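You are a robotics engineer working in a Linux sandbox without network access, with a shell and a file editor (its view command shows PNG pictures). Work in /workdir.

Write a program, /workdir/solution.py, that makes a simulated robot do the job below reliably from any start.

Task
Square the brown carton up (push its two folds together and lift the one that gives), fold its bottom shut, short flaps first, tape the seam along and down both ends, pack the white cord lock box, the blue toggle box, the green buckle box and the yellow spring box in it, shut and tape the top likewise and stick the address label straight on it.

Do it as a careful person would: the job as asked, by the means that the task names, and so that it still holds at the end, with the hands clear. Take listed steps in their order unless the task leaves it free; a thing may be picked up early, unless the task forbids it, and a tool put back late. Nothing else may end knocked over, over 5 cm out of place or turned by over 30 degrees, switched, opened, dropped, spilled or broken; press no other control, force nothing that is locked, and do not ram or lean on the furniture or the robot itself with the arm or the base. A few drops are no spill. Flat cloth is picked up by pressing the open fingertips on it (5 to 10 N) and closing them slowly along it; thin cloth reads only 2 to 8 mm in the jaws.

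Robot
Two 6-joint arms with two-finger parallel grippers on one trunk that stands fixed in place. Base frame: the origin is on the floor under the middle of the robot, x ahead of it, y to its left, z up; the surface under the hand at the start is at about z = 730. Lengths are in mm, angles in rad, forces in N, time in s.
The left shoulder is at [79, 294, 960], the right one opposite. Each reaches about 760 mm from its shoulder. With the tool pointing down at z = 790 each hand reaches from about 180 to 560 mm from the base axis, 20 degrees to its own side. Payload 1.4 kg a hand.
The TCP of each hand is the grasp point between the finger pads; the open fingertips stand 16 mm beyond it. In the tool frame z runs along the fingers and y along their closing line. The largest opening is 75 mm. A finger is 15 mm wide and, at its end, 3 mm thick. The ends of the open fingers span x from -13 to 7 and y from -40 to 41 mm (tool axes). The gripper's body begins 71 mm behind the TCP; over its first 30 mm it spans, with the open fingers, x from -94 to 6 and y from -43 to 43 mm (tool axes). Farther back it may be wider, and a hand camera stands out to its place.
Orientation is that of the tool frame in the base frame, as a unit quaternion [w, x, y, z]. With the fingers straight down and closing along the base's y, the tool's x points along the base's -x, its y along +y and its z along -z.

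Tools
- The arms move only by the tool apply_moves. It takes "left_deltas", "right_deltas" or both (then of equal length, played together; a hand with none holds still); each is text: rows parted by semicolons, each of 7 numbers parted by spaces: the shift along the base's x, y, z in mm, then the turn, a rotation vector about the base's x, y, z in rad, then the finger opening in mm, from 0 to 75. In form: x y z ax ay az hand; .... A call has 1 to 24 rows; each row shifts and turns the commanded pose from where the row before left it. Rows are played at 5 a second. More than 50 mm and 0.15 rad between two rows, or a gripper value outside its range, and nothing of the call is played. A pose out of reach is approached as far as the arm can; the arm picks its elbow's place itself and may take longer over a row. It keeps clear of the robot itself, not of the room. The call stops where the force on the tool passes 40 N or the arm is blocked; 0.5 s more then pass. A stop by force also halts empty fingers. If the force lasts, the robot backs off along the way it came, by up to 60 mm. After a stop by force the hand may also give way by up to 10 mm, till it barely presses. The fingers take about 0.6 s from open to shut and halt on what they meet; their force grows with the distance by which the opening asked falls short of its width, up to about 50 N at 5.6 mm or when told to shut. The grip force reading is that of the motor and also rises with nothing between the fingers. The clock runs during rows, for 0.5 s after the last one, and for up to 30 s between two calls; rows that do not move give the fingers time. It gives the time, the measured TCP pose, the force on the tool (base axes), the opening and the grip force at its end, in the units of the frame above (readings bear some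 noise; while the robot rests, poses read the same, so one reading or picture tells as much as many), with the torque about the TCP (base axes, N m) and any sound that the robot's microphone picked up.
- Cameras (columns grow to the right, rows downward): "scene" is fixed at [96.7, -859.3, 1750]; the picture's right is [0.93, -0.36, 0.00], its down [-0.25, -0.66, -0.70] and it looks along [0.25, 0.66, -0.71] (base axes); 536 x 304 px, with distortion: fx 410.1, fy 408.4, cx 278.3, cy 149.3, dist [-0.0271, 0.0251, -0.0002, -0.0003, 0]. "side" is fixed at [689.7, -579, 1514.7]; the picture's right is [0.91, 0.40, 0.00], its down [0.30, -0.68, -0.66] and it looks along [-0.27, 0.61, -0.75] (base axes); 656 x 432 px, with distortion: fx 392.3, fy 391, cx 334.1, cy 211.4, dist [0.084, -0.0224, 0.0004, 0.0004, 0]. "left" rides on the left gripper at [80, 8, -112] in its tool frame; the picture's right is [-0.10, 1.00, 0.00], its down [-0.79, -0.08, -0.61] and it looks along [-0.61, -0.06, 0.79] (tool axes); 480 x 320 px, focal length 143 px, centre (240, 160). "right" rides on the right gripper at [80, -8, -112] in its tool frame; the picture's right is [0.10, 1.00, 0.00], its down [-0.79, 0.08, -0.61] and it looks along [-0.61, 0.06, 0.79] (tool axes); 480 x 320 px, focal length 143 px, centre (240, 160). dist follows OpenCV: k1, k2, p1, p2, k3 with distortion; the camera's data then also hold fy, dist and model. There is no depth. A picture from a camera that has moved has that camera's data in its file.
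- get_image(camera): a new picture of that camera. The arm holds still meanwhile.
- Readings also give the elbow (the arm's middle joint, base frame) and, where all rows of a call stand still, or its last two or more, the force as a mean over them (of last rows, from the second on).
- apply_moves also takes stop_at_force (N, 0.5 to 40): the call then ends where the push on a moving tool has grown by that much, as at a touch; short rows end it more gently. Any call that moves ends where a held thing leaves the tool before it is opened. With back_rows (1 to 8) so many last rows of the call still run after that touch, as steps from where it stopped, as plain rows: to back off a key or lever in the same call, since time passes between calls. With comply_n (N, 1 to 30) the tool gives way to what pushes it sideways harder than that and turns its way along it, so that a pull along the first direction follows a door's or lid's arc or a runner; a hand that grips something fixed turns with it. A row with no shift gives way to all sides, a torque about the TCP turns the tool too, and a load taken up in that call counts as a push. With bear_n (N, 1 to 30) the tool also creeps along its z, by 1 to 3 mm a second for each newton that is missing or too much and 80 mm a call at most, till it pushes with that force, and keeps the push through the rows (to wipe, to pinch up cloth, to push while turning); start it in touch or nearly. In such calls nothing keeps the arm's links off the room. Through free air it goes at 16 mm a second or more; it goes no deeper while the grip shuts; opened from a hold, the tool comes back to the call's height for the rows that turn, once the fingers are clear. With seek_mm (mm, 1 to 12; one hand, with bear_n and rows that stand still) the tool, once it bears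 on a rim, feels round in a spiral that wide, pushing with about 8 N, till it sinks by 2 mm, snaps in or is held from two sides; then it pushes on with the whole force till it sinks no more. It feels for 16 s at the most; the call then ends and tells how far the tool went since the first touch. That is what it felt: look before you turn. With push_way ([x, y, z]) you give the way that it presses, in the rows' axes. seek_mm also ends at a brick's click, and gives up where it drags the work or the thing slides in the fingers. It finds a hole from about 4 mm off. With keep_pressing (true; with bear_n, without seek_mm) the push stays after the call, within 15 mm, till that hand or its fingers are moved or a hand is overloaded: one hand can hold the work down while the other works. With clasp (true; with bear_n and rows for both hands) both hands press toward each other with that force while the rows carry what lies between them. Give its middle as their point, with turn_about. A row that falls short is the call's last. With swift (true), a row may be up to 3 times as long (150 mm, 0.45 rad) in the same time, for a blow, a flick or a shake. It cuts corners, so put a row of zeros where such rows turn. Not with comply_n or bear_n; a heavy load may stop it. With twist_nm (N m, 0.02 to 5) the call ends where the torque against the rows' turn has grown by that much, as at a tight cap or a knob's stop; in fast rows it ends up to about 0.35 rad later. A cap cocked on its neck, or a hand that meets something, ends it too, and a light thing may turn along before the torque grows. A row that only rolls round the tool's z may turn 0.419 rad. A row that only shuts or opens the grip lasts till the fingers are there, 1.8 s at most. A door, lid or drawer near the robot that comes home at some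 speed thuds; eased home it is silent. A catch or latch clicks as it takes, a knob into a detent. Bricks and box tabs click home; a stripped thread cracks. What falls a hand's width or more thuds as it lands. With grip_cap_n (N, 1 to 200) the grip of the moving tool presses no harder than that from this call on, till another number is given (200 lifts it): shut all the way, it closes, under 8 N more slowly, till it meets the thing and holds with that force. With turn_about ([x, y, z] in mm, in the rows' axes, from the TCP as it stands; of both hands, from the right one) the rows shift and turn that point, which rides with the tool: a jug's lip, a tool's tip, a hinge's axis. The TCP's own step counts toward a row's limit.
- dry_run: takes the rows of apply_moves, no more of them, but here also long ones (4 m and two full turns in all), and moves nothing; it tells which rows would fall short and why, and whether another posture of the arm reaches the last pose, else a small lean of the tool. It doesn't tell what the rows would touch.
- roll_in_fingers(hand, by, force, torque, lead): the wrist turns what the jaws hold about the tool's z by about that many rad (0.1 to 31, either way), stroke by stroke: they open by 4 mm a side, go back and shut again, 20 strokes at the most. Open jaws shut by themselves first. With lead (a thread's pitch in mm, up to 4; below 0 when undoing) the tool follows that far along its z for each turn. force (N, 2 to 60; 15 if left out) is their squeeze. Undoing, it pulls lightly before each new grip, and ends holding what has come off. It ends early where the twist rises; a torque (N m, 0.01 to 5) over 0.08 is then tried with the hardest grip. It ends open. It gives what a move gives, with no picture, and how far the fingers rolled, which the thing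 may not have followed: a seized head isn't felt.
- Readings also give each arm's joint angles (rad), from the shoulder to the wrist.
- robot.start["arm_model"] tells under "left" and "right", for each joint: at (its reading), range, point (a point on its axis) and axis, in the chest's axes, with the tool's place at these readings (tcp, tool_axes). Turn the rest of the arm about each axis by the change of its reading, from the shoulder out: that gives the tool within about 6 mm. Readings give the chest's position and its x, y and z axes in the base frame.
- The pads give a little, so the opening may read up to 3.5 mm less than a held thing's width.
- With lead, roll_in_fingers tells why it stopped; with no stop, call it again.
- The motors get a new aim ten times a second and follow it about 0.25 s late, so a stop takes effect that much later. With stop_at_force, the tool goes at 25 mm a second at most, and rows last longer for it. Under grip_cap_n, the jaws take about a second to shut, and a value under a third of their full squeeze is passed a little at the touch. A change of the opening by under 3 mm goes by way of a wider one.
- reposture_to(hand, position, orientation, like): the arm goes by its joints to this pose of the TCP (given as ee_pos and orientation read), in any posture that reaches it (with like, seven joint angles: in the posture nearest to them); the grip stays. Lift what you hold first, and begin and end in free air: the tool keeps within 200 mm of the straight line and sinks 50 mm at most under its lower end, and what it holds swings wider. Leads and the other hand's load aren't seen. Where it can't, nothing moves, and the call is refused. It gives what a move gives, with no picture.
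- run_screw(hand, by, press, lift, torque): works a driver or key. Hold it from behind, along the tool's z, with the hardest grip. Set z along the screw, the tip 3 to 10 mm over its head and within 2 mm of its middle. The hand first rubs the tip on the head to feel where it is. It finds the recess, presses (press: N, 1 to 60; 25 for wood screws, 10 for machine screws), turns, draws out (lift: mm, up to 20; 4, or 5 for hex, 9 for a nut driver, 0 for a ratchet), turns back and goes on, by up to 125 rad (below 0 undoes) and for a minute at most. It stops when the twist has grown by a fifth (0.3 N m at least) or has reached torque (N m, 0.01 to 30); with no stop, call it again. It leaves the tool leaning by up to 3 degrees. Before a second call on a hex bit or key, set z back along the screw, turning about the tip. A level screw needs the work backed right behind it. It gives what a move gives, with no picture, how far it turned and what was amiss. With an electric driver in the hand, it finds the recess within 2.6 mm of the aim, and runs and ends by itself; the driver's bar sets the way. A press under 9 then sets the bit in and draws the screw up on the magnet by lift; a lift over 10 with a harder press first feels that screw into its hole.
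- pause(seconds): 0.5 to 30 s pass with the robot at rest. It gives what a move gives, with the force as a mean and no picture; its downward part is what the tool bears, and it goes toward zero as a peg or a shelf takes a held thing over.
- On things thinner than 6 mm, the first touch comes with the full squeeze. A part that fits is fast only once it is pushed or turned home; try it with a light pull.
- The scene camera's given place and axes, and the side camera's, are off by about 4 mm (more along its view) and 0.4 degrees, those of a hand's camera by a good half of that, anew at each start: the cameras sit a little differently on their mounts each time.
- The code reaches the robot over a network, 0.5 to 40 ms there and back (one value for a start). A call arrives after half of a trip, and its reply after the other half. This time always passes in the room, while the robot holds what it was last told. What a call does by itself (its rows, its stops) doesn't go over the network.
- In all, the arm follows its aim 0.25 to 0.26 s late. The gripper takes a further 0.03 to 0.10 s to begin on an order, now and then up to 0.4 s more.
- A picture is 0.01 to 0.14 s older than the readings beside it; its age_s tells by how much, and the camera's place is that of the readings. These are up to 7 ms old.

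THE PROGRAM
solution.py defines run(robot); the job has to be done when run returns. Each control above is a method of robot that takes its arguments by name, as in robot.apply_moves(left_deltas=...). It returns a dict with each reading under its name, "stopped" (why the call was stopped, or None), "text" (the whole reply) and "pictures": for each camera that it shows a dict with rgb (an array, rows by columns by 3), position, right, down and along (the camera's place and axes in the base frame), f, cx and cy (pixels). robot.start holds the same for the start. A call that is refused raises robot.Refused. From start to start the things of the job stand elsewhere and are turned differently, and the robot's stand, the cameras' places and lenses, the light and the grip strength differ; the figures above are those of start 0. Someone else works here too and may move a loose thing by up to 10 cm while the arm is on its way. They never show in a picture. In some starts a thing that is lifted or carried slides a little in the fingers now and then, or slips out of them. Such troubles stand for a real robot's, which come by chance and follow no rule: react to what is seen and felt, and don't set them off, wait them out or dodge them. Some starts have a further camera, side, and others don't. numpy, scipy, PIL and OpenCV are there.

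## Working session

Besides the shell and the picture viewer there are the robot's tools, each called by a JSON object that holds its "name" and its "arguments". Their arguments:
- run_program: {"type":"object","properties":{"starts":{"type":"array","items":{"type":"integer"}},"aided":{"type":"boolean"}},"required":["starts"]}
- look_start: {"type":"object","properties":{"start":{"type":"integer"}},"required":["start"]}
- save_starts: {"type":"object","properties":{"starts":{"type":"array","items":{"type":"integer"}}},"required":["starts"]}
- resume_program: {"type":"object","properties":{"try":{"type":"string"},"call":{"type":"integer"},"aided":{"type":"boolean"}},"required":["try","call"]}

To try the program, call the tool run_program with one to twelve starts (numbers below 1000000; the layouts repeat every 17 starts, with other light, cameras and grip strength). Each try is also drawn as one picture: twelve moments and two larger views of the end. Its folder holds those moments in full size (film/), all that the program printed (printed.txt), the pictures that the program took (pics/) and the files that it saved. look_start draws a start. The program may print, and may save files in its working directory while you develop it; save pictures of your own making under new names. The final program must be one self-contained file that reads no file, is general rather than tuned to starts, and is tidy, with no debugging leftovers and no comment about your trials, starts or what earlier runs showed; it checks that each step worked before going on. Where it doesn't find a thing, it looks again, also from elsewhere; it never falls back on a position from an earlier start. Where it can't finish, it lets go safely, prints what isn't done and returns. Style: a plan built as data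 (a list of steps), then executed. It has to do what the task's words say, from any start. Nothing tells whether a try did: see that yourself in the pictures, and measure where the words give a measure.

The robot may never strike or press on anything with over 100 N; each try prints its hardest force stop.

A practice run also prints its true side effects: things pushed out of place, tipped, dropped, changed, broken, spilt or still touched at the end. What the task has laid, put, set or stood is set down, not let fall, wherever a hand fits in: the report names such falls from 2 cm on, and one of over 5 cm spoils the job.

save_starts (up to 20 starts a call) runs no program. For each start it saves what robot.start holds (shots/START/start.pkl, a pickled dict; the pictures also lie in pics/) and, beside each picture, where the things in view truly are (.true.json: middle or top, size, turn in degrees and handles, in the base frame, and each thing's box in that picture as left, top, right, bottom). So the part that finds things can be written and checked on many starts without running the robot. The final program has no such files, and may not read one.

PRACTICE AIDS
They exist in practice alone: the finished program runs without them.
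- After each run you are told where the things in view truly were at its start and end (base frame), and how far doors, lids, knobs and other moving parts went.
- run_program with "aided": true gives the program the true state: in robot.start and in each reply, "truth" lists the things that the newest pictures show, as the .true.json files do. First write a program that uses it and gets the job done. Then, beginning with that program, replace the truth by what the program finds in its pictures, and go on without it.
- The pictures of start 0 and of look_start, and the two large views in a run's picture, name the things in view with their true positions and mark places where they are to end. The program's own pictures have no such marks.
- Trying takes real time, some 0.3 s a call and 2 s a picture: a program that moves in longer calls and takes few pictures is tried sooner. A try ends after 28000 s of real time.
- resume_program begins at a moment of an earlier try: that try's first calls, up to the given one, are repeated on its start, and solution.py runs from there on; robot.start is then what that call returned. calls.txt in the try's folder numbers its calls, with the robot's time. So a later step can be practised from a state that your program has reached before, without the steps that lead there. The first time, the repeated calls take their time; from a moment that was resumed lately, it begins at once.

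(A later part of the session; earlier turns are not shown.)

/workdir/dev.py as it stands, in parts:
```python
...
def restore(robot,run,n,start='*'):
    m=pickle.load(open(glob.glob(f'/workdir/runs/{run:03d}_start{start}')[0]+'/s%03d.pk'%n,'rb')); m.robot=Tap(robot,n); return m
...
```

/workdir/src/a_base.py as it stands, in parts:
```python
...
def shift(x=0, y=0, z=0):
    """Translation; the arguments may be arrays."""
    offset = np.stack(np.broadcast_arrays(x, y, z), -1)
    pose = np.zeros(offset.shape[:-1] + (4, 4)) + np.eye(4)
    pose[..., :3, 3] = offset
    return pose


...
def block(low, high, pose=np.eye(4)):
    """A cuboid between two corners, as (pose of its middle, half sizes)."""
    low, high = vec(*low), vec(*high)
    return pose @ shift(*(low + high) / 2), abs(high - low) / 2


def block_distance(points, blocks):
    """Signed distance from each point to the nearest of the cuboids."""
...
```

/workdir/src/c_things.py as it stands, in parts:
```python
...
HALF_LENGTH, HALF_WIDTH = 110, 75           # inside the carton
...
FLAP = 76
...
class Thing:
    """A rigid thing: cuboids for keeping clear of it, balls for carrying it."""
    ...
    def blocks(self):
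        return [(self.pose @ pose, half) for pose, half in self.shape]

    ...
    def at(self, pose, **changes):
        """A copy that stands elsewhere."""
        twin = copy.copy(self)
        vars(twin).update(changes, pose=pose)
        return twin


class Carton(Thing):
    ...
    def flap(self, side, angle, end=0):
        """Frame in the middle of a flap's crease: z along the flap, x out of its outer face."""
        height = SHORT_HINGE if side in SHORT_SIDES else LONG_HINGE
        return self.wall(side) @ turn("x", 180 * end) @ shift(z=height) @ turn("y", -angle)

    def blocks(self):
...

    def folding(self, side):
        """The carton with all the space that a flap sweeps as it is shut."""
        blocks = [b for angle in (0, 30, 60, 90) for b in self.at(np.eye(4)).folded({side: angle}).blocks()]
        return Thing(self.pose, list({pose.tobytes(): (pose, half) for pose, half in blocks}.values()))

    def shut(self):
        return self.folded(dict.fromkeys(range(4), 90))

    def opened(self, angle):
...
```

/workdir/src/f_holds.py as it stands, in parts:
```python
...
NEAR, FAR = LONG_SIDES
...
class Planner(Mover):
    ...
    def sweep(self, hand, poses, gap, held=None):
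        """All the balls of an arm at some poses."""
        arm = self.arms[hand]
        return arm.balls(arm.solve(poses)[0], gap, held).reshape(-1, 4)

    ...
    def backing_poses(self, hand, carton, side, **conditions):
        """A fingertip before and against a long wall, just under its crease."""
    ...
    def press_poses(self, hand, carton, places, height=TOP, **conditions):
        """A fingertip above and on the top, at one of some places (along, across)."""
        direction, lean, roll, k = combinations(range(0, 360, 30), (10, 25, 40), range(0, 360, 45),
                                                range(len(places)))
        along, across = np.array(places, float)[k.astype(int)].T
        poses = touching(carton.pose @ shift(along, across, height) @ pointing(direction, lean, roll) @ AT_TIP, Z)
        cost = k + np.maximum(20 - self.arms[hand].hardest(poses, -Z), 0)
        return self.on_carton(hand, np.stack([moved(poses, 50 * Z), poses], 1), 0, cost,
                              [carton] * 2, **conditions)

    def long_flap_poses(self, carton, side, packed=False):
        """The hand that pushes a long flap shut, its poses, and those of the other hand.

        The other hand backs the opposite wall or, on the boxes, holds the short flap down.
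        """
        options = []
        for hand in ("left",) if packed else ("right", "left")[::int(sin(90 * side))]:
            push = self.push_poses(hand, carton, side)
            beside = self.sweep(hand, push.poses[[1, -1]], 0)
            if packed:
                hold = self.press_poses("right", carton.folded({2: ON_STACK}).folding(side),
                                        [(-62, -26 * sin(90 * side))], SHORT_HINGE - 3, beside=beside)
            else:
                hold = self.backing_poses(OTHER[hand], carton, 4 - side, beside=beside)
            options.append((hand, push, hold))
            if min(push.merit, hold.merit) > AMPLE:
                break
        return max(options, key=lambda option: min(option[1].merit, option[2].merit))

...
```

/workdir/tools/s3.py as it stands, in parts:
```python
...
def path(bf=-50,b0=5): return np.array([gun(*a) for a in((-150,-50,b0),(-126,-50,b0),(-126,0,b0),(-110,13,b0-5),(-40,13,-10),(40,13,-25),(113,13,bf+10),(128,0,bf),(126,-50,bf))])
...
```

```bash
cd /workdir && cat src/g_steps.py
```

```text
# ---------------------------------------------------------------------------
# The steps of the job
# ---------------------------------------------------------------------------

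CREASE_TIME = 14                            # seconds that a fold is held to make it stay
SHORT_PUSH, LONG_PUSH = 4.5, 7
LOOSE = (*BOXES, "gun")


class Job(Planner):
    def park(self, hand):
        """Take a hand out of the way, to its own side."""
        x, y, z, lean = combinations((230, 280, 340), (260, 320, 380), (980, 1040, 1120), (20, 40))
        poses = shift(x, -SIGN[hand] * y, z) @ pointing(0, lean)
        choice = self.choose(hand, poses[:, None], OPEN, abs(y - 350) / 20 + abs(x - 280) / 50 + z / 100,
                             held=self.arms[hand].held, beside=self.standing_balls(OTHER[hand]))
        if choice.merit > 0:
            self.travel(hand, choice.poses[0])

    def reach(self, *choices):
        """Bring hands to the first poses of their choices, one after the other."""
        def hindered(choice):
            poses, room = (choice.poses, 3 * ROOM) if len(choices) == 1 else (choice.poses[0], ROOM)
            return ball_distance(self.sweep(choice.hand, poses, choice.gap, self.arms[choice.hand].held),
                                 self.standing_balls(OTHER[choice.hand])) < room

        if min(choice.merit for choice in choices) <= -6:
            raise Trouble("no room for the hands")
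        order = sorted(choices, key=hindered)
        for attempt in range(3):
            try:
                if attempt or hindered(order[0]):
                    self.park(OTHER[order[0].hand])
                for choice in order:
                    self.travel(choice.hand, choice.poses[0], None if self.arms[choice.hand].held else choice.gap)
                return
            except NoWay:
                order.reverse()
        raise NoWay("no free way for the hands")

    # -- Loose things --------------------------------------------------------

    def pick(self, name, choice, width):
        """Take a thing from the table, with the first two poses of a choice."""
        hand, gap, arm = choice.hand, choice.gap, self.arms[choice.hand]
        grip = inv(self.things[name].pose) @ choice.poses[1]
        self.reach(choice)
        thing = self.confirm(name)
        self.move({hand: [Aim(thing.pose @ grip @ shift(z=-40), gap)]}, 10, dwell=1)
        self.settle(hand)
        self.move({hand: [Aim(thing.pose @ grip, gap)]}, 10, dwell=1)
        self.grip(hand, 0)
        if abs(self.opening(hand) - width) > 6:
            raise Trouble(f"the fingers missed the {name}")
        arm.held = self.things.pop(name).at(inv(grip))
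        self.nudge({hand: 45 * Z - 25 * arm.aim.pose[:3, 2]}, 10)

    def put(self, name, hand, pose, gap):
        """Set down what a hand holds."""
        arm = self.arms[hand]
        tool = pose @ inv(arm.held.pose)
        self.travel(hand, moved(tool, 45 * Z - 15 * tool[:3, 2]))
        self.move({hand: [Aim(moved(tool, 20 * Z)), Aim(tool)]}, SLOW, dwell=1)
        self.things[name], arm.held = arm.held.at(pose), None
        self.move({hand: [Aim(tool)]}, dwell=2)
        self.grip(hand, gap)
        self.move({hand: [Aim(tool @ HOVER, gap)]})

    def relocate(self, name, places, avoid=None):
        """Move a box or the gun to one of some places, clear of some balls."""
        hand, gap, width = ("right", GUN_GAP, 22) if name == "gun" else ("left", OPEN, 50)
        grips, cost = gun_grips() if name == "gun" else box_grips((0,), range(-20, 51, 10), (-18, -9, 0, 9, 18))

        def needs(place):
            yield self.pick_poses(hand, name, grips, gap, cost, [self.things[name], place])

        if self.pick_poses(hand, name, grips, gap).merit < 3:
            self.pull_nearer(name, hand)
        if avoid is not None:
            places = (place for place in places
                      if (block_distance(avoid[:, :3], place.blocks()) - avoid[:, 3]).min() > ROOM + 8)
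        goal = self.best_place(places, needs)
        if goal is None:
            raise Trouble(f"no place for the {name}")
        self.pick(name, next(needs(goal)), width)
        self.put(name, hand, goal.pose, gap)
        self.see(name)

    def spare_places(self, name):
        """Free places for a box or the gun, off to the side."""
        ideal, yaws = ((390, -480, 75), range(-105, 106, 15)) if name == "gun" else ((360, 400, 0), (-40, 0, 40))
        return self.free_places(name, self.things[name], ideal, yaws, (300, 540), 10)

    def handy(self, name, place):
        """Whether a box can be taken for packing at a place, or the gun for taping."""
        if name == "gun":
            return self.pick_poses("right", name, TAPING_GRIP[None], GUN_GAP, places=[place]).merit > 6
        return self.packing_poses(self.packing_place, BOXES.index(name), place).merit > 6

    def handy_places(self, name):
        return (place for place in self.spare_places(name) if self.handy(name, place))

    def lay_ready(self, name):
        if not self.handy(name, self.see(name)):
            self.relocate(name, self.handy_places(name))

    def make_room(self, way, choices):
        """Clear loose things from where the hands and the carton are going to be."""
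        balls = np.vstack([self.sweep(choice.hand, choice.poses, choice.gap) for choice in choices]
                          + [np.pad(moment.points(), ((0, 0), (0, 1))) for moment in way[1:]])
        for name in sorted(self.loose, key=lambda name: norm(origin(self.things[name].pose))):
            if (block_distance(balls[:, :3], self.things[name].blocks()) - balls[:, 3]).min() < 22:
                self.relocate(name, self.spare_places(name), balls)

    # -- Moving the carton ---------------------------------------------------

    def place_carton(self, needs, ideal, yaws, tumbles=(0,)):
        """Bring the carton to a place that meets some needs, and clear that place."""
        carton = self.see("carton")
        flat = carton.skew < -45
        way_to = functools.partial(sliding_way if flat else carton_way, carton)

        def holds(way):
            for hand in HANDS:
                yield (self.drag_poses(hand, "carton", way, -SIGN[hand] * 130, 9) if flat
                       else self.clasp_poses(hand, way))

        def all_needs(place):
            yield from needs(place.upright())
            way = way_to(place)
            if min(self.footing(moment, ("carton",)) for moment in way[2:-1]) > -12:
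                yield from holds(way)
            else:
                yield Choice(-100, None, None, None)

        def search(least):
            if tumbles == (0,) and self.footing(carton, ("carton",)) > -8 \
                    and all(choice.merit > AMPLE / 2 for choice in needs(carton)):
                return [], list(needs(carton))
            places = zip(*(self.free_places("carton", carton.at(carton.pose @ turn("x", tumble)), ideal, yaws,
                                            room=14 if tumble else 4)
                           for tumble in tumbles))
            goal = self.best_place(itertools.chain.from_iterable(places), all_needs, least)
            return goal and (way_to(goal), list(all_needs(goal)))

        found = search(AMPLE / 2)
        if not found:
            self.ignored = LOOSE
            found = search(0)
            self.ignored = ()
            if not found:
                raise Trouble("no place to work on the carton")
            self.make_room(*found)
        way = found[0]
        if way:
            (self.drag if flat else self.clasp)("carton", way, list(holds(way)))

    def drag(self, name, way, choices):
        """Slide a thing over the table under the fingertips."""
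        self.reach(*choices)
        self.confirm(name)
        self.move({c.hand: [Aim(c.poses[1])] + [Aim(pose, 0, -8 * Z) for pose in c.poses[1:-1]]
                   + [Aim(c.poses[-2]), Aim(c.poses[-1])] for c in choices}, SLOW)
        self.things[name] = way[-1]

    def pull_nearer(self, name, hand):
        """Slide a box that lies too far off to be gripped toward the arm."""
        thing = self.things[name]
        home = azimuth(origin(ARM_BASE[hand]) - origin(thing.pose))
        ways = [sliding_way(thing, thing.at(moved(thing.pose, 90 * heading(home + aside))))
                for aside in (0, 20, -20, 40, -40)]
        way = max(ways, key=lambda way: min(10, *(self.footing(moment, (name,)) for moment in way[1:])))
        self.drag(name, way, [self.drag_poses(hand, name, way, 0, 2 * BOX_HALF[2])])
        self.see(name)

    def clasp(self, name, way, choices):
        """Carry the carton between the two hands."""
        self.reach(*choices)
        carton = self.confirm(name)
        poses = {choice.hand: choice.poses for choice in choices}
        squeeze = 5 + 1.3 * carton.weight
        paths = {}
        for hand in HANDS:
            bearing = [0] + [carton.weight / 2] * (len(way) - 2) + [0]
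            paths[hand] = [Aim(pose, 0, lift * Z - squeeze * moment.wall(OWN_END[hand])[:3, 0])
                           for pose, moment, lift in zip(poses[hand][1:], way, bearing)]
        self.move({hand: [Aim(poses[hand][1])] + paths[hand][:2] for hand in HANDS}, SLOW)
        self.move({hand: paths[hand][2:-1] for hand in HANDS}, 12)
        self.things["carton"] = way[-1].upright()
        self.move({hand: [paths[hand][-1], Aim(poses[hand][-2]), Aim(poses[hand][-1])] for hand in HANDS}, SLOW)

    # -- Squaring up ---------------------------------------------------------

    def diagonal(self, carton, angle):
        """The direction from the right fold to the left one."""
        return bed_of(carton)[:3, :3] @ unit(-origin(right_fold(angle)))

    def open_carton(self):
        """Push the two folds together and lift the right one."""
        carton = self.see("carton")
        angles = [angle for angle, _ in OPENING]
        self.reach(self.stop_poses(carton, angles), self.lift_poses(carton))
        carton = self.confirm("carton")
        left, right = self.stop_poses(carton, angles).poses, self.lift_poses(carton).poses
        pushes = [push * self.diagonal(carton, angle) for angle, push in OPENING]
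        paths = {"left": [Aim(pose, 0, -0.8 * push * vec(1, 1, 0) - 6 * Z) for pose, push in zip(left[1:], pushes)],
                 "right": [Aim(pose, 0, push + min(angle / 6, 3) * Z)
                           for pose, push, angle in zip(right[2:], pushes, angles)]}
        self.set_stop(left, [Aim(pose) for pose in right[:2]])
        for k in range(len(OPENING)):
            self.move({hand: paths[hand][k:k + 1] for hand in HANDS}, SLOW, dwell=2)
            self.peek("opening")
            gave = self.lag("right") @ carton.pose[:3, 0] < 22
            if not gave:
                break
        self.wait(6)
        self.move({"left": [Aim(left[k + 1], 0, -3 * Z)],
                   "right": [Aim(pose) for pose in right[k + 2:-5 if gave else 1:-1]]}, SLOW)
        self.things["carton"] = carton.opened(25 if gave else 2)
        along = carton.pose[:3, 0]
        self.nudge({"left": 10 * along + 15 * Z, "right": -25 * along}, SLOW)
        self.nudge({"left": 30 * Z, "right": 50 * Z})

    def set_stop(self, poses, right):
        """Stand the left fingers on the table, while the right hand goes through some aims."""
        self.move({"left": [Aim(poses[0]), Aim(moved(poses[1], 20 * Z))], "right": right[:1]}, SLOW, dwell=1)
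        self.settle("left")
        self.move({"left": [Aim(poses[1]), Aim(poses[1], 0, -6 * Z)], "right": right[1:]}, SLOW, dwell=1)

    def overbend_carton(self):
        """Take the risen fold well past square, so that it springs back to square."""
        carton = self.see("carton")
        angles = np.linspace(carton.skew + 90, OVERBEND[0], 6)
        stop, hook = self.stop_poses(carton, angles), self.hook_poses(carton, angles)
        self.reach(stop, hook)
        left, right, along = stop.poses, hook.poses, carton.pose[:3, 0]
        self.set_stop(left, [Aim(pose, OPEN) for pose in right[:2]])
        self.move({"left": [Aim(pose, 0, -3 * along - 5 * Z) for pose in left[1:]],
                   "right": [Aim(pose, OPEN, 2 * along) for pose in right[2:-len(OVERBEND)]]}, SLOW)
        self.peek("hooked")
        bearing = [Aim(pose, OPEN, -4 * Z, vec(0, OPEN / 2, TIP)) for pose in right[-len(OVERBEND):]]
        self.move({"right": bearing[:1], "left": [Aim(left[-1])]}, SLOW)
        self.nudge({"left": 25 * along + 15 * Z}, SLOW)
        self.things["carton"] = carton.opened(OVERBEND[0])
        self.park("left")
        self.peek("left off")
        self.move({"right": bearing[1:]}, SLOW)
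        self.wait(3)
        self.peek("over")
        self.move({"right": [Aim(aim.pose, OPEN) for aim in bearing[-2::-1]]}, SLOW)
        self.nudge({"right": 60 * Z})
        self.things["carton"] = carton.opened(90)

    # -- Folding -------------------------------------------------------------

    def fold_short_flaps(self, packed):
        carton = self.see("carton")
        most = {"left": 180, "right": ON_STACK if packed else 180}
        choices = [self.short_flap_poses(hand, carton, most[hand]) for hand in HANDS]
        paths = {}
        for choice in choices:
            angles = np.minimum(SHORT_FOLD, most[choice.hand])
            pushes = np.where(angles < SHORT_FOLD, 8, np.where(angles > 0, SHORT_PUSH, 1))
            paths[choice.hand] = [Aim(pose, 0, -push * carton.flap(OWN_END[choice.hand], angle)[:3, 0])
                                  for pose, angle, push in zip(choice.poses, angles, pushes)][1:]
        self.reach(*choices)
        self.move(paths, 10)
        self.wait(CREASE_TIME)
        self.peek("short held")
        self.move({choice.hand: [Aim(pose) for pose in choice.poses[-2:1:-1]] for choice in choices}, 10)
        self.things["carton"] = carton.folded({0: 92, 2: 58 if packed else 92})

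    def fold_long_flap(self, side, packed):
        carton = self.see("carton")
        hand, push, hold = self.long_flap_poses(carton, side, packed)
        self.reach(push, hold)
        helper, push, hold = OTHER[hand], push.poses, hold.poses
        down = -15 * Z if packed else np.zeros(3)
        self.move({hand: [Aim(push[1])], helper: [Aim(hold[1]), Aim(hold[1], 0, down)]}, SLOW)
        strength = LONG_PUSH
        for pose, angle in zip(push[2:], LONG_FOLD[2:]):
            way = -carton.flap(side, max(angle, 25))[:3, 0]
            for _ in range(3):
                self.move({hand: [Aim(pose, 0, strength * way)],
                           helper: [Aim(hold[1], 0, down - strength * way * vec(1, 1, 0))]}, SLOW, dwell=1)
                behind = (self.lag(hand) - self.lag(helper) * vec(1, 1, 0)) @ way
                strength = np.clip(strength + behind / 7, LONG_PUSH - 1, LONG_PUSH + 5)
                if behind < 8:
                    break
        if norm(self.lag(hand) - self.lag(helper)) > 30:
            self.peek("failed")
            raise Trouble("the long flap does not fold")
        self.move({hand: [Aim(push[-1], 0, (strength + 2) * way)]}, SLOW)
        self.wait(CREASE_TIME)
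        self.peek("long held")
        self.move({helper: [Aim(hold[1]), Aim(hold[0])]}, SLOW)
        self.move({hand: [Aim(pose) for pose in push[:-6:-1]]}, SLOW)
        self.things["carton"] = carton.folded({0: 90, 2: 90, side: 53})

    # -- Taping --------------------------------------------------------------

    def take_gun(self):
        self.lay_ready("gun")
        self.gun_rest = self.things["gun"].pose
        self.pick("gun", self.pick_poses("right", "gun", TAPING_GRIP[None], GUN_GAP), 22)

    def tape(self):
        right = self.arms["right"]
        carton = self.see("carton")
        stroke, straddle, pin = self.taping_poses(carton, right.held)
        self.reach(stroke, straddle)
        straddle, pin = straddle.poses, pin.poses

        def roll(place, push=(0, 0), off=(0, 0, 0)):
            return Aim(gun_on(carton, *np.add(STROKE[place], off)) @ inv(right.held.pose), 0,
                       push[0] * carton.pose[:3, 0] + push[1] * Z, point_of(right.held.pose, *ROLLER))

        self.move({"left": [Aim(moved(straddle[1], 30 * Z), OPEN), Aim(moved(straddle[1], 15 * Z), OPEN, -10 * Z),
                            Aim(straddle[1], OPEN, -24 * Z)]}, SLOW, dwell=2)
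        self.things["carton"] = carton.shut()
        carton = self.see("carton")
        if carton.flaps[0].min() < 80:
            raise Trouble("the flaps are not down")
        self.see_held("right")
        self.move({"right": [roll("before")]}, SLOW, dwell=1)
        self.settle("right")
        self.move({"right": [roll("start"), roll("start", (5, 0)), roll("rise", (4, 1)),
                             roll("rise", (0, 1), (-1, 0, 0)), roll("rise", (0, 1), (-3, 14, 0)),
                             roll("on", (0, 0), (-14, 3, 0)), roll("on", (0, 0), (0, 2, 0)), roll("on", (0, -5)),
                             roll("tacked", (1, -6))]}, 6)
        self.peek("tacked")
        self.move({"left": [Aim(straddle[1], OPEN), Aim(straddle[0], OPEN)]}, SLOW)
        self.travel("left", pin[0], 0)
        self.move({"left": [Aim(pin[1]), Aim(pin[1], 0, -20 * Z)]}, SLOW)
        for aims in ([roll("off", (1, -5)), roll("off", (1, 0), (0, 1, 0)), roll("off", (1, 0), (16, 3, 0)),
                      roll("drop", (0, 0), (3, 16, 0)), roll("drop", (0, 0), (2, 0, 0)), roll("drop", (-4, 0))],
                     [roll("finish", (-4, -1))], [roll("finish", (-4, 0), (0, 0, -14))],
                     [roll("finish", (0, 0), (0, 0, -14)), roll("finish", (0, 0), (22, 15, -10))]):
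            self.move({"right": aims}, 6)
            self.peek("stroke")
        self.move({"left": [Aim(pin[1]), Aim(pin[0])]}, SLOW)
        self.park("left")
        self.put("gun", "right", self.gun_rest, GUN_GAP)

    # -- Packing -------------------------------------------------------------

    def pack(self, name):
        number, carton = BOXES.index(name), self.see("carton")
        self.packing_place = carton
        self.lay_ready(name)
        choice = self.packing_poses(carton, number, self.things[name])
        self.pick(name, choice._replace(gap=OPEN - 5), 50)
        way = choice.poses[2:]
        self.travel("left", way[0])
        self.move({"left": [Aim(pose) for pose in way[1:]]}, 10, dwell=1)
        self.peek("in")
        self.arms["left"].held = None
        self.grip("left", BOX_GAP)
        self.loose.remove(name)
        self.things["carton"].weight += 0.8
        self.move({"left": [Aim(pose, BOX_GAP) for pose in way[-2::-1]]})

    # -- The label -----------------------------------------------------------

    def stick_label(self):
        carton = self.see("carton")
        self.see("label")
        hold, press = self.label_poses(carton)
        hand, helper, arm = hold.hand, press.hand, self.arms[hold.hand]
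        grip = inv(self.things["label"].pose) @ hold.poses[1]
        self.reach(hold._replace(gap=LABEL_GAP))
        self.move({hand: [Aim(hold.poses[1], LABEL_GAP)]}, SLOW, dwell=1)
        self.settle(hand)
        self.grip(hand, 0)
        arm.held = self.things.pop("label").at(inv(grip))
        self.move({hand: [Aim(hold.poses[2])]}, 5)
        self.travel(hand, hold.poses[3])
        self.move({hand: [Aim(hold.poses[4]), Aim(hold.poses[4], 0, -1.5 * Z)]}, 6)
        along = (hold.poses[4] @ inv(grip))[:3, 0]

        def dab(place):
            pose = moved(press.poses[1], (place - 5) * along)
            return [Aim(moved(pose, 25 * Z)), Aim(pose), Aim(pose, 0, -11 * Z)]

        self.travel(helper, moved(press.poses[0], LABEL_THIRD * along), 0)
        self.move({helper: dab(LABEL_THIRD)}, SLOW, dwell=3)
        self.move({helper: dab(LABEL_THIRD)[::-1] + dab(5)}, SLOW, dwell=3)
        arm.held = None
        self.move({hand: [Aim(moved(hold.poses[4], 6 * Z), 12)]}, dwell=3)
        self.move({hand: [Aim(hold.poses[5], 12)]}, 4)
        self.nudge({hand: 20 * Z - 50 * along})
        self.move({helper: dab(5)[::-1] + dab(-LABEL_THIRD)}, SLOW, dwell=3)
        self.move({helper: dab(-LABEL_THIRD)[::-1]}, SLOW)
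```

```bash
cd /workdir && cat dev.py tools/full4.py tools/fake.py solution.py tools/lay.py tools/pv.py tools/mont.py
```

```text
"""development harness: loads src/*.py into one namespace, counts calls, saves/resumes state"""
import glob,pickle,sys,time,types,os
sys.path[:0]=['/workdir','/workdir/tools']
S=types.ModuleType('core'); sys.modules['core']=S
for f in sorted(glob.glob(os.environ.get('SRC','/workdir/src')+'/*.py')): exec(compile(open(f).read(),f,'exec'),S.__dict__)
from core import *
import lib0
np.set_printoptions(precision=1,suppress=True,linewidth=200)
class Tap:
    def __init__(s,r,n=0): s.r=r; s.n=n; s.start=r.start; s.Refused=r.Refused; s.truth=r.start.get('truth',[]); s.pics=0
    def __getattr__(s,k):
        f=getattr(s.r,k)
        def g(**kw):
            r=f(**kw); s.n+=1
            if k=='get_image': s.truth=r.get('truth',[]); s.pics+=1
            else:
                for l in r['text'].split('\n'):
                    if l and not l.startswith(('left_','right_','chest','t:')) and 'joints allow' not in l and 'stops so far' not in l and l.strip('rip, ')!='heard:': print('  !!',s.n,l[:160])
            return r
        return g
def save(m,name=None):
    r=m.robot; m.robot=None; pickle.dump(m,open('s%03d.pk'%r.n,'wb')); m.robot=r
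    if name: print('[%s: call %d]'%(name,r.n))
def restore(robot,run,n,start='*'):
    m=pickle.load(open(glob.glob(f'/workdir/runs/{run:03d}_start{start}')[0]+'/s%03d.pk'%n,'rb')); m.robot=Tap(robot,n); return m
def TT(m): return {t['name'].replace('brown carton ',''):t for t in m.robot.truth}
def true_carton(T):
    o,R,th,fl,e=lib0.carton_from_truth(T); P=np.eye(4); P[:3,:3]=R; P[:3,3]=o+R@vec(-75*cos(th),1.75+75*sin(th),0)
    c=Carton(P,th-90); c.flaps=np.array([[fl.get(k+e,np.nan) for k in 'lbrf'] for e in 'tb'])
    if R[2,2]<-.7: c.pose=P@turn('x',180); c.skew=-c.skew; c.flaps=c.flaps[::-1][:,[0,3,2,1]]
    if abs(R[2,2])>.7 and c.pose[1,0]<0: c.pose=c.pose@turn('z',180); c.flaps=np.roll(c.flaps,2,1)
    return c
def snap(m,cam='side',name=None):
    r=m.robot.get_image(camera=cam); r['last']=m.reply if 'arm_model' not in m.reply else {k:v for k,v in m.reply.items() if k!='arm_model'}
    pickle.dump(r,open((name or 'p%03d'%m.robot.n)+'.pkl','wb')); return TT(m)
def state(m,cam='side',note=''):
    T=snap(m,cam)
    try: c=true_carton(T)
    except Exception: print(m.robot.n,note,'no carton'); return m.things.get('carton')
    print('#%d'%m.robot.n,note,'c',origin(c.pose).round(),'yaw %.0f skew %.0f'%(yaw_of(c.pose),c.skew),c.flaps[0].round(),*(['tilt %.0f'%np.degrees(np.arccos(min(1,c.pose[2,2])))] if .05<c.pose[2,2]<.999 else []))
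    old=m.things.get('carton'); c.flaps=np.where(np.isnan(c.flaps),old.flaps if old else 0,c.flaps); c.weight=old.weight if old else 1; m.things['carton']=c; save(m); return c
def start4(robot,n=0,old=None):
    """Mover with the known calibration and furniture of start 4"""
    from cal4 import CAL
    from lay import truth
    r=Tap(robot,n)
    if old: d=pickle.load(open(glob.glob(f'/workdir/runs/{old:03d}_*')[0]+'/p%03d.pkl'%n,'rb')); r.start=d['last']
    m=TruthJob(r); T=truth(4); m.loose=list(LOOSE)
    for h,a in m.arms.items():
        o,b={'left':([.27,.29,.03,.54,1.12,.46],[2.1,-1,-2,.0021,-.0171,0]),'right':([.02,1.01,.02,-2.76,.38,-2.92],[-11.3,2.7,-2.8,.005,-.0297,0])}[h]; a.offset=np.radians(o); a.base=ARM_BASE[h]@twist(vec(*b))
        if old: a.aim=Aim(None,d['cmd'][h][2])
        m.restart(h)
        if old: a.command=np.eye(4); a.command[:3,3],a.command[:3,:3]=d['cmd'][h][:2]
    m.things['table'],m.things['room']=make_table(spot(255,-58,730,0),710,1056); m.things['stand']=make_stand(spot(730,55,730,0))
    for b in BOXES: m.things[b]=make_box(spot(*T[b]['centre'],T[b]['yaw']))
    L=spot(643,-357,805,0); m.things['label']=make_label(L); m.things['feeder']=make_feeder(L); m.things['gun']=make_gun(spot(476,-457,759,0))
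    return m
def true_pose(m,name,cams=('side','scene')):
    t=snap(m,'side').get(name)
    return None if t is None else spot(*t['centre'],t['yaw'])
class TruthJob(Job):
    def bundle(m,name,cams=('left','right','scene')):
        P={c:m.robot.get_image(camera=c)['pictures'][c] for c in cams}
        pickle.dump(dict(name=name,pics=P,truth=m.robot.truth,arms=m.arms,things=m.things,gaps={h:m.opening(h) for h in HANDS}),open('b%03d.pkl'%m.robot.n,'wb'))
    def see(m,name):
        if name in m.things and not any(a.aim.force.any() or a.held for a in m.arms.values()) and name not in BOXES:
            p=origin(m.things[name].pose)
            for h in HANDS if name=='carton' else ('right',):
                try: look_from(m,h,p,-SIGN[h]*vec(90,115,140,165),(50,62),(270,320),None)
                except Trouble as e: print('look',e)
        return m.confirm(name)
    def confirm(m,name):
        m.bundle(name,('left',) if name in BOXES else ('left','right','scene'))
        if name=='carton': return state(m)
        t=snap(m).get({'gun':'red tape gun','label':'address label'}.get(name,name)); o=m.things[name]
        if t and name!='label': o.pose=spot(*t['centre'],yaw_of(o.pose)+wrap(t['yaw']-yaw_of(o.pose),180))
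        print('#%d'%m.robot.n,name,origin(o.pose).round(),round(yaw_of(o.pose)),t and t.get('tilt')); save(m); return o
    def gun_truth(m):
        g=TT(m).get('red tape gun'); a=m.arms['right']
        if not g: return None
        c,R=lib0.gun_from_truth(g,(a.pose()@a.held.pose)[:3,:3]); P=shift(*c); P[:3,:3]=R; return P
    def see_held(m,hand):
        m.bundle('held',HANDS); P=m.gun_truth(); a=m.arms['right']
        if P is not None: print('in hand',apart(a.held.pose,inv(a.pose())@P)); a.held.pose=inv(a.pose())@P
    def peek(m,note):
        F=lambda h:'%s%s'%((point_of(m.arms[h].pose(),*m.arms[h].aim.at)-point_of(m.arms[h].aim.pose,*m.arms[h].aim.at)).round(),np.round(m.reply[h+'_wrist_force']))
        if note in('tacked','in','long held'): m.bundle(note,HANDS)
        c=state(m,note=note+' L'+F('left')+' R'+F('right'))
        if m.arms['right'].held and m.arms['right'].held.weight>3 and (P:=m.gun_truth()) is not None: P=inv(c.pose)@P; print('    roller',(point_of(P,*ROLLER)-TOP*Z).round(),'swing %.0f'%np.degrees(np.arcsin(-P[0,0])),'axis',(P[:3,2]*57.3).round())
def look_from(m,hand,target,az,el,dist,name):
    """camera at target + dist*dir(az,el), tool z roughly at the target"""
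    cam=vec(79.5,-7.8*SIGN[hand],-112.2)
    a,e,r,off,d=combinations(az,el,range(0,360,20),(-10,10,25,40),dist)
    D=np.c_[cos(e)*cos(a),cos(e)*sin(a),sin(e)]
    P=shift(*(target+d[:,None]*D).T)@pointing(a+180,90-e,r)@turn('y',off)@shift(*-cam)
    ch=m.choose(hand,P[:,None],OPEN,d/10,beside=m.standing_balls(OTHER[hand]))
    if ch.merit<0: print('no look',name,ch.merit); return
    m.travel(hand,ch.poses[0],OPEN); m.wait(.5); name and snap(m,hand,name)
import sys; sys.path.insert(0,'/workdir')
from dev import *
def steps(m):
    g=make_gun(inv(TAPING_GRIP)); F=lambda p:(lambda c:m.folding_poses(c,p)); T=lambda c:m.taping_poses(c,g)
    def PK(c):
        for k in (0,1,2): yield m.packing_poses(c,k)
        yield from m.folding_poses(c,True)
    def TU(c):
        way=carton_way(c,c.at(c.pose@turn('x',90)))
        for h in HANDS: yield m.clasp_poses(h,way)
    def PP():
        c=Carton(np.eye(4),0); c.flaps[1]=90; m.ignored=LOOSE
        m.packing_place=m.best_place(m.free_places('carton',c,(410,60,90),range(75,121,15)),PK); m.ignored=(); m.see('carton')
        for b in BOXES: m.lay_ready(b)
    return [PP,lambda:m.place_carton(m.squaring_poses,(420,-90,90),range(60,121,10)),m.open_carton,m.overbend_carton,
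      lambda:m.place_carton(F(False),(410,-50,100),range(70,131,15),(90,)),
      lambda:m.fold_short_flaps(False),lambda:m.fold_long_flap(FAR,False),lambda:m.fold_long_flap(NEAR,False),
      lambda:m.place_carton(T,(440,-25,140),range(116,157,8)),m.take_gun,m.tape,
      lambda:m.place_carton(TU,(430,-20,90),range(80,101,10)),
      lambda:m.place_carton(TU,(420,-20,90),range(80,101,10),(90,)),
      lambda:m.place_carton(PK,(410,60,90),range(75,121,15),(90,)),
      *[lambda b=b:m.pack(b) for b in BOXES],
      lambda:m.fold_short_flaps(True),lambda:m.fold_long_flap(FAR,True),lambda:m.fold_long_flap(NEAR,False),
      lambda:m.place_carton(T,(500,50,140),range(116,157,8)),m.take_gun,m.tape,
      lambda:m.place_carton(m.label_poses,(450,0,90),range(60,121,10)),m.stick_label,
      lambda:m.relocate('gun',[make_gun(spot(476,-457,759,0))]),lambda:[m.park(h) for h in HANDS]]
def go(m,first=0,last=99):
    t0=time.time()
    for k,f in enumerate(steps(m)):
        if first<=k<=last: save(m); print('== step',k,'call',m.robot.n,'%.0fs'%(time.time()-t0)); f()
    save(m,'end')
"""dry test of the job's logic with an ideal robot"""
import sys,runpy; sys.path[:0]=['/workdir','/workdir/tools']
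import dev; from dev import *
from lay import start,truth
def send(m,commands):
    for h,rows in commands.items():
        a=m.arms[h]; a.command=rows[-1][0]; a.reading=a.settings(a.aim)[0]; g=rows[-1][1]
        m.reply[h+'_finger_gap']=g or (50 if h=='left' else 22)*(not m.reply[h+'_finger_gap']<15)
    m.robot.n+=1; m.rows=getattr(m,'rows',0)+len(rows)+2.5
Mover.send=send; Mover.anchor=lambda m,h:0; Mover.wait=lambda m,s:0; TruthJob.peek=lambda m,n:0; TruthJob.see_held=lambda m,h:0
def see(m,n):
    if n not in m.things: m.things[n]=true_carton(truth(4)); m.things[n].flaps[:]=0
    t=m.things[n]; s='%s %s %d'%(n,origin(t.pose).round(),yaw_of(t.pose))
    if s!=getattr(m,'last',0): print('  ',s,'t=%.0f'%(getattr(m,'rows',0)/5))
    m.last=s; return t
TruthJob.see=TruthJob.confirm=see; dev.save=lambda *a:0
class R: start=start(4); Refused=Exception
route=Mover.route
def why(m,hand,a,b,gap):
    try: return route(m,hand,a,b,gap)
    except Trouble:
        arm=m.arms[hand]
        for q in (a,b):
            B=arm.balls(q,gap,arm.held); print('ROUTE',hand,gap,q.round(2).tolist(),origin(arm.tool(q)),'other %.0f'%ball_distance(B,m.standing_balls(OTHER[hand])),{n:int(d) for n,t in m.things.items() if (d:=(block_distance(B[:,:3],t.blocks())-B[:,3]).min())<25})
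        raise
Mover.route=why
import full4; full4.save=lambda *a:0
if __name__=='__main__':
    if sys.argv[1:]: full4.go(restore(R,int(sys.argv[1]),int(sys.argv[2])),int(sys.argv[3]))
    else: full4.go(start4(R))
import sys; sys.path.insert(0,'/workdir')
from dev import *
from full4 import go
def run(robot):
    go(restore(robot,71,465),19)
import sys,glob,json,pickle; sys.path[:0]=['/workdir','/workdir/tools']
from lib0 import *
from mont import mont
def truth(i):
    T={}
    for f in glob.glob(f'/workdir/shots/{i}/pics/*true.json'):
        for t in json.load(open(f))['things']: T[t['name'].replace('brown carton ','')]=t
    return T
def start(i): return pickle.load(open(f'/workdir/shots/{i}/start.pkl','rb'))
if __name__=='__main__':
  ims=[]
  for i in range(17):
    T=truth(i); T.update(truth(i+17)); S=start(i); s=.24; W,H=1500,1000; o=A(420,0,730)
    im=rectify(S['pictures']['scene'],o,A(0,-1,0),A(1,0,0),W,H,s); im2=rectify(S['pictures']['side'],o,A(0,-1,0),A(1,0,0),W,H,s)
    im=np.where(im2.sum(-1,keepdims=True)>0,im2,im).copy()
    px=lambda p:(int((W/2-p[1])*s),int((H/2-(p[0]-o[0]))*s))
    def rect(c,yaw,a,b,col):
        c=A(*c); cv2.polylines(im,[np.array([px(c+hd(yaw)*a/2*i+hd(yaw+90)*b/2*j) for i,j in((1,1),(1,-1),(-1,-1),(-1,1))])],True,col,1)
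    for n,t in T.items():
        if 'size' in t and 'centre' in t and n!='brown carton': rect(t['centre'],t['yaw'],*t['size'][:2],(0,0,255) if 'gun' in n else (255,0,255))
    oo,R,*_=carton_from_truth(T); yaw=deg(np.arctan2(R[1,0],R[0,0])); rect(oo-R[:,0]*75,yaw,370,243,(0,255,255))
    for h in BASE: cv2.circle(im,px(BASE[h]),4,(0,255,0),-1)
    cv2.drawMarker(im,px((450,0)),(0,255,0),cv2.MARKER_CROSS,10)
    print(i,(oo-R[:,0]*75).round()[:2],round(yaw-90),'gun',T.get('red tape gun',{}).get('centre'),T.get('red tape gun',{}).get('yaw'),'lab',T['address label']['centre'][:2],T['address label']['yaw']+90)
    ims.append(im)
  mont(ims,'/workdir/v/m.png',4,1.0,[str(i) for i in range(17)])
"""pv.py run out cols zoom half name[:x,y,z]...  -> montage of crops of saved pkl pictures"""
import sys,glob,pickle,cv2,numpy as np
sys.path[:0]=['/workdir','/workdir/tools']
from mont import mont
from lib0 import *
def rundir(r): return sorted(glob.glob(f'/workdir/runs/{int(r):03d}_*'))[0]
def load(r,n): return pickle.load(open(f'{rundir(r)}/{n if not str(n).isdigit() else "p%03d"%int(n)}.pkl','rb'))
def crop(c,P,half,size=480):
    u=proj(c,P); z=(np.array(P)-c['position'])@c['along']; s=size/(2*half*c['f']/z)
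    return cv2.warpAffine(c['rgb'][:,:,::-1],np.array([[s,0,size/2-s*u[0]],[0,s,size*.4-s*u[1]]]),(size,int(size*.8)),flags=cv2.INTER_CUBIC)
if __name__=='__main__':
    r,cols,size,half,P=sys.argv[1],int(sys.argv[2]),int(sys.argv[3]),float(sys.argv[4]),[float(v) for v in sys.argv[5].split(',')]
    names=sys.argv[6:] or sorted(f.split('/')[-1][:-4] for f in glob.glob(rundir(r)+'/p*.pkl'))
    ims=[]
    for n in names:
        (k,c),=load(r,n)['pictures'].items()
        ims.append(crop(c,P,half,size) if k in('side','scene') else cv2.resize(c['rgb'][:240,90:390][::-1,::-1,::-1],(size,int(size*.8)),interpolation=cv2.INTER_CUBIC))
    mont(ims,'/workdir/v/m.png',cols,1.0,names)
import cv2, numpy as np, sys
def mont(files, out, cols=3, scale=1.0, labels=None):
    ims=[cv2.imread(f) if isinstance(f,str) else f for f in files]
    ims=[cv2.resize(i,None,fx=scale,fy=scale,interpolation=cv2.INTER_CUBIC if scale>1 else cv2.INTER_AREA) for i in ims]
    h=max(i.shape[0] for i in ims); w=max(i.shape[1] for i in ims)
    rows=(len(ims)+cols-1)//cols
    M=np.zeros((rows*h,cols*w,3),np.uint8)
    for k,i in enumerate(ims):
        r,c=divmod(k,cols)
        M[r*h:r*h+i.shape[0],c*w:c*w+i.shape[1]]=i
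        t=labels[k] if labels else (files[k][-28:] if isinstance(files[k],str) else str(k))
        cv2.putText(M,t,(c*w+3,r*h+12),0,0.42,(0,255,255),1)
    cv2.imwrite(out,M)
if __name__=='__main__':
    mont(sys.argv[4:],sys.argv[1],int(sys.argv[2]),float(sys.argv[3]))
```

```bash
cd /workdir && python - <<'E'
import re
s=open('src/f_holds.py').read()
s=s.replace("""                                        [(-62, -26 * sin(90 * side))], SHORT_HINGE - 3, beside=beside)""","""                                        [(-62, -across * sin(90 * side)) for across in (26, 38)],
                                        SHORT_HINGE - 8, beside=beside, margin=8)""")
s=s.replace("hold = self.backing_poses(OTHER[hand], carton, 4 - side, beside=beside)","hold = self.backing_poses(OTHER[hand], carton, 4 - side, beside=beside, margin=3)")
open('src/f_holds.py','w').write(s)
E
cat > /tmp/t.py <<'E'
import sys; sys.path[:0]=['/workdir','/workdir/tools']
from fake import *
m=restore(R,71,465); c=m.things['carton']; print(c.pose,c.flaps)
h,p,o=m.long_flap_poses(c,FAR,True); print(h,p.merit,o.merit); print((inv(c.pose)@o.poses[1]).round(2)*[10,10,10,1])
B=m.sweep('right',o.poses[1],0)
for a in range(0,91,10):
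    f=[(c.flap(FAR,a)@shift(z=FLAP/2),vec(CARD/2,108,FLAP/2))]
    print(a,(block_distance(B[:,:3],f)-B[:,3]).min().round())
f=[(c.flap(NEAR,0)@shift(z=FLAP/2),vec(CARD/2,108,FLAP/2))];print((block_distance(B[:,:3],f)-B[:,3]).min().round())
E
python /tmp/t.py; python tools/fake.py 71 465 19
```

```text
[[  0.   -1.   -0.  430.8]
 [  1.    0.    0.   91.1]
 [ -0.   -0.    1.  777.4]
 [  0.    0.    0.    1. ]] [[92.   1.2 58.   0.9]
 [91.6 90.3 90.1 90.4]]
left 25.068617343902588 -15.391653896015104
[[ -7.7   0.    6.4 -74.6]
 [ -0.   10.    0.   26. ]
 [ -6.4  -0.   -7.7  49.5]
 [  0.    0.    0.    1. ]]
0 57.0
10 44.0
20 32.0
30 21.0
40 14.0
50 11.0
60 10.0
70 12.0
80 15.0
90 18.0
5.0
== step 19 call 465 0s
   carton [431.  91. 777.] 89 t=0Traceback (most recent call last):
  File "/workdir/tools/fake.py", line 29, in <module>
    if sys.argv[1:]: full4.go(restore(R,int(sys.argv[1]),int(sys.argv[2])),int(sys.argv[3]))
                     ~~~~~~~~^^^^^^^^^^^^^^^^^^^^^^^^^^^^^^^^^^^^^^^^^^^^^^^^^^^^^^^^^^^^^^^
  File "/workdir/tools/full4.py", line 30, in go
    if first<=k<=last: save(m); print('== step',k,'call',m.robot.n,'%.0fs'%(time.time()-t0)); f()
                                                                                              ~^^
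  File "/workdir/tools/full4.py", line 23, in <lambda>
    lambda:m.fold_short_flaps(True),lambda:m.fold_long_flap(FAR,True),lambda:m.fold_long_flap(NEAR,False),
                                           ~~~~~~~~~~~~~~~~^^^^^^^^^^
  File "/workdir/src/g_steps.py", line 278, in fold_long_flap
    self.reach(push, hold)
    ~~~~~~~~~~^^^^^^^^^^^^
  File "/workdir/src/g_steps.py", line 30, in reach
    raise Trouble("no room for the hands")
core.Trouble: no room for the hands
```

```bash
cd /workdir && python - <<'E'
s=open('src/f_holds.py').read()
s=s.replace("SHORT_HINGE - 8, beside=beside, margin=8)","SHORT_HINGE - 8, beside=beside)")
s=s.replace("beside=beside, margin=3)\n            options","beside=beside)\n            options")
open('src/f_holds.py','w').write(s)
s=open('src/c_things.py').read()
a=s.index("    def folding(self, side):"); b=s.index("    def shut(self):")
s=s[:a]+'''    def folding(self, side):
        """The carton with all the space that a flap sweeps as it is shut, and a little more."""
        own = self.at(np.eye(4))
        swept = [block((-10, -HALF_LENGTH - 4, 0), (10, HALF_LENGTH + 4, FLAP + 6), own.flap(side, angle))
                 for angle in (20, 40, 60, 80)]
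        return Thing(self.pose, own.blocks() + swept)

'''+s[b:]
open('src/c_things.py','w').write(s)
E
python /tmp/t.py; python tools/fake.py 71 465 19
```

```text
[[  0.   -1.   -0.  430.8]
 [  1.    0.    0.   91.1]
 [ -0.   -0.    1.  777.4]
 [  0.    0.    0.    1. ]] [[92.   1.2 58.   0.9]
 [91.6 90.3 90.1 90.4]]
left 25.068617343902588 -0.1406143188476534
[[  5.4   5.4   6.4 -70.7]
 [  7.1  -7.1   0.   40.1]
 [  4.5   4.5  -7.7  52.6]
 [  0.    0.    0.    1. ]]
0 43.0
10 37.0
20 30.0
30 20.0
40 13.0
50 10.0
60 7.0
70 3.0
80 2.0
90 9.0
13.0
== step 19 call 465 0s
   carton [431.  91. 777.] 89 t=0
== step 20 call 477 0s
== step 21 call 489 1s
== step 22 call 494 5s
   gun [ 360. -476.  759.] 75 t=64
== step 23 call 502 5s
   carton [470.   5. 777.] 124 t=79
== step 24 call 524 7s
== step 25 call 524 7s
   label [ 643. -357.  805.] 0 t=170
== step 26 call 541 7s
   gun [ 360. -476.  759.] 75 t=231
   gun [ 476. -457.  759.] 0 t=250
== step 27 call 554 7s
```

```bash
cd /workdir && sed -i 's/combinations(range(0, 360, 30), (10, 25, 40), range(0, 360, 45),/combinations(range(0, 360, 30), (10, 25, 40, 52), range(0, 360, 45),/' src/f_holds.py && python /tmp/t.py; python tools/fake.py | tail -50
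```

```text
[[  0.   -1.   -0.  430.8]
 [  1.    0.    0.   91.1]
 [ -0.   -0.    1.  777.4]
 [  0.    0.    0.    1. ]] [[92.   1.2 58.   0.9]
 [91.6 90.3 90.1 90.4]]
left 25.068617343902588 5.575341894891103
[[ -6.2   0.    7.9 -76.5]
 [ -0.   10.   -0.   26. ]
 [ -7.9  -0.   -6.2  47.8]
 [  0.    0.    0.    1. ]]
0 57.0
10 44.0
20 33.0
30 25.0
40 20.0
50 14.0
60 10.0
70 9.0
80 11.0
90 16.0
6.0
   carton [448. -52. 736.] 89 t=24
== step 2 call 16 4s
   carton [ 420. -135.  736.] 90 t=38
== step 3 call 36 4s
   carton [ 420. -128.  765.] 90 t=74
== step 4 call 50 4s
   carton [420. -60. 809.] 90 t=107
== step 5 call 55 6s
   carton [380. -50. 852.] 100 t=126
== step 6 call 59 6s
== step 7 call 71 6s
== step 8 call 83 7s
== step 9 call 88 8s
   gun [ 476. -457.  759.] 0 t=206
   gun [ 360. -480.  759.] 75 t=227
== step 10 call 106 8s
   carton [440. -25. 852.] 140 t=244
== step 11 call 128 10s
== step 12 call 133 11s
   carton [430. -20. 852.] 89 t=356
== step 13 call 138 11s
   carton [420. -20. 809.] 90 t=372
== step 14 call 143 14s
   carton [380.  15. 777.] 75 t=390
   white cord lock box [525. 378. 748.] -31 t=390
== step 15 call 156 15s
   carton [380.  15. 777.] 75 t=420
   blue toggle box [325. 371. 748.] 72 t=420
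== step 16 call 165 15s
   carton [380.  15. 777.] 75 t=448
   green buckle box [420. 310. 748.] 0 t=448
== step 17 call 174 15s
   carton [380.  15. 777.] 75 t=471
   yellow spring box [493. 209. 748.] -37 t=471
== step 18 call 186 15s
   carton [380.  15. 777.] 75 t=497
== step 19 call 190 16s
== step 20 call 202 16s
== step 21 call 214 17s
== step 22 call 219 29s
   gun [ 360. -480.  759.] 75 t=578
== step 23 call 227 30s
   carton [440.  50. 777.] 124 t=594
== step 24 call 249 32s
== step 25 call 249 32s
   label [ 643. -357.  805.] 0 t=690
== step 26 call 266 33s
   gun [ 360. -480.  759.] 75 t=749
   gun [ 476. -457.  759.] 0 t=769
== step 27 call 279 33s
```

{"name": "resume_program", "arguments": {"try": "068_start4", "call": 465, "aided": true}}

```text
start 4: the program crashed; ended at 1018 s after 117 calls; force stops 0; side effects: pk carton front top is still touched; pk gun is still touched; picture: runs/073_start4/film.png
truly, at the start (base frame, mm): white cord lock box middle [525.0, 378.0, 748.0], turned 149.0 degrees; brown carton inside top [408.0, 23.0, 808.0], turned -90.0 degrees; blue toggle box middle [325.0, 371.0, 748.0], turned -108.0 degrees; green buckle box middle [616.0, 167.0, 748.0], turned -173.0 degrees; yellow spring box middle [493.0, 209.0, 748.0], turned 143.0 degrees; address label middle [643.0, -357.0, 805.0], turned -90.0 degrees; brown carton back bottom flap middle [364.0, -127.0, 741.0], turned to 0.0 degrees (shut 90.0, open 0.0); brown carton left bottom flap middle [368.0, 58.0, 738.0], turned to 0.0 degrees (shut 90.0, open 0.0); brown carton front bottom flap middle [364.0, 23.0, 732.0], turned to 0.0 degrees (shut 90.0, open 0.0); brown carton right bottom flap middle [368.0, -162.0, 734.0], turned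 to -0.0 degrees (shut 90.0, open 0.0); brown carton left wall middle [448.0, 58.0, 738.0], turned to 2.0 degrees (shut 90.0, open 0.0); brown carton back wall middle [448.0, -127.0, 741.0], turned to 178.0 degrees (shut 90.0, open 0.0); brown carton right wall middle [448.0, -162.0, 734.0], turned to 2.0 degrees (shut 90.0, open 0.0); brown carton left top flap middle [528.0, 58.0, 738.0], turned to 0.0 degrees (shut 90.0, open 0.0); brown carton front top flap middle [532.0, 23.0, 732.0], turned to 0.0 degrees (shut 90.0, open 0.0); brown carton back top flap middle [532.0, -127.0, 741.0], turned to 0.0 degrees (shut 90.0, open 0.0)
truly, at the end (base frame, mm): brown carton middle [535.0, 46.0, 777.0], turned -58.0 degrees; address label middle [643.0, -357.0, 805.0], turned -90.0 degrees; brown carton front top flap middle [502.0, 26.0, 823.0], turned to 90.3 degrees (shut 90.0, open 0.0); red tape gun middle [466.0, -9.0, 991.0], turned -74.0 degrees; brown carton left top flap middle [432.0, 68.0, 812.0], turned to 100.1 degrees (shut 90.0, open 0.0); brown carton back top flap middle [438.0, -18.0, 823.0], turned to 90.2 degrees (shut 90.0, open 0.0); brown carton right top flap middle [508.0, -59.0, 819.0], turned to 90.0 degrees (shut 90.0, open 0.0); brown carton left wall middle [412.0, 99.0, 777.0], turned to 88.4 degrees (shut 90.0, open 0.0); brown carton right wall middle [529.0, -91.0, 777.0], turned to 88.4 degrees (shut 90.0, open 0.0); brown carton back wall middle [406.0, -38.0, 778.0], turned to 91.6 degrees (shut 90.0, open 0.0); carton leaflet middle [827.0, 48.0, 863.0], turned -90.0 degrees; label feeder middle [669.0, -357.0, 767.0], turned -90.0 degrees
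truly, parts that move: brown carton back bottom flap turns from 90 (shut) to 0 (open) degrees: 0 at the start, 0 to 90.2 on the way, 90 at the end; brown carton left bottom flap turns from 90 (shut) to 0 (open) degrees: 0 at the start, 0 to 89.9 on the way, 89.7 at the end; brown carton front bottom flap turns from 90 (shut) to 0 (open) degrees: 0 at the start, 0 to 90.2 on the way, 90 at the end; brown carton right bottom flap turns from 90 (shut) to 0 (open) degrees: -0 at the start, -0 to 89.9 on the way, 89.7 at the end; brown carton left wall turns from 90 (shut) to 0 (open) degrees: 2 at the start, 2 to 88.5 on the way, 88.4 at the end; brown carton back wall turns from 90 (shut) to 0 (open) degrees: 178 at the start, 91.5 to 178 on the way, 91.6 at the end; brown carton right wall turns from 90 (shut) to 0 (open) degrees: 2 at the start, 2 to 88.5 on the way, 88.4 at the end; brown carton left top flap turns from 90 (shut) to 0 (open) degrees: 0 at the start, 0 to 100.2 on the way, 100.1 at the end
== step 19 call 465 0s
#473  c [413.  92. 777.] yaw 91 skew -3 [100.   0.  57.  -1.]
#489 long held L[ 8.  2. -2.][ 1.  0. 13.] R[2. 1. 1.][-0.  2.  9.] c [412.  92. 777.] yaw 91 skew -3 [100.   0.  97.  91.]
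== step 20 call 491 107s
#499  c [412.  92. 777.] yaw 91 skew -3 [100.   0.  85.  51.]
#514 long held L[-1.  2. -3.][-0.  1. -0.] R[-19.  -2.  -3.][-2. -0. 14.] c [408.  91. 777.] yaw 93 skew -2 [100.  90.  90.  50.]
== step 21 call 516 174s
#525  c [412.  93. 777.] yaw 92 skew -2 [100.  52.  88.  50.]
#531  c [412.  93. 777.] yaw 92 skew -2 [100.  52.  88.  50.]
== step 22 call 534 220s
#540 gun [ 363. -476.  759.] 74 0
#546 gun [ 363. -476.  759.] 74 0
== step 23 call 553 255s
#557  c [470.   4. 777.] yaw 122 skew -2 [100.  52.  88.  50.]
#566  c [470.   4. 777.] yaw 122 skew -2 [100.  90.  nan  90.]
in hand (np.float64(3.873648772989154), np.float64(4.909744287640597))
  !! 573 heard: rip, snap, rip
#577 tacked L[-4.  3. -6.][ 1.  0. 25.] R[-0. -1. -1.][ 2. -0. -2.] c [470.   4. 777.] yaw 122 skew -2 [100.  90.  90.  90.]
    roller [-33.   6.  13.] swing 4 axis [-4. 57.  1.]
  !! 578 heard: snap, rip
  !! 582 right hand out of reach, approached as far as the arm can: row 4 (row 4: the arm would meet the other arm; short by 4.0 mm and 0.0 rad)
Traceback (most recent call last):
  File "solution.py", line 5, in run
    go(restore(robot,71,465),19)
    ~~^^^^^^^^^^^^^^^^^^^^^^^^^^
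  File "/workdir/tools/full4.py", line 30, in go
    if first<=k<=last: save(m); print('== step',k,'call',m.robot.n,'%.0fs'%(time.time()-t0)); f()
                                                                                              ~^^
  File "/workdir/src/g_steps.py", line 341, in tape
    self.move({"right": aims}, 6)
    ~~~~~~~~~^^^^^^^^^^^^^^^^^^^^
  File "/workdir/src/d_motion.py", line 96, in move
    self.send({hand: rows + rows[-1:] * dwell for hand, rows in commands.items()})
    ~~~~~~~~~^^^^^^^^^^^^^^^^^^^^^^^^^^^^^^^^^^^^^^^^^^^^^^^^^^^^^^^^^^^^^^^^^^^^^
  File "/workdir/src/d_motion.py", line 77, in send
    raise Trouble(f"the arm stopped ({self.reply['stopped'] or 'out of reach'})")
core.Trouble: the arm stopped (out of reach)
```

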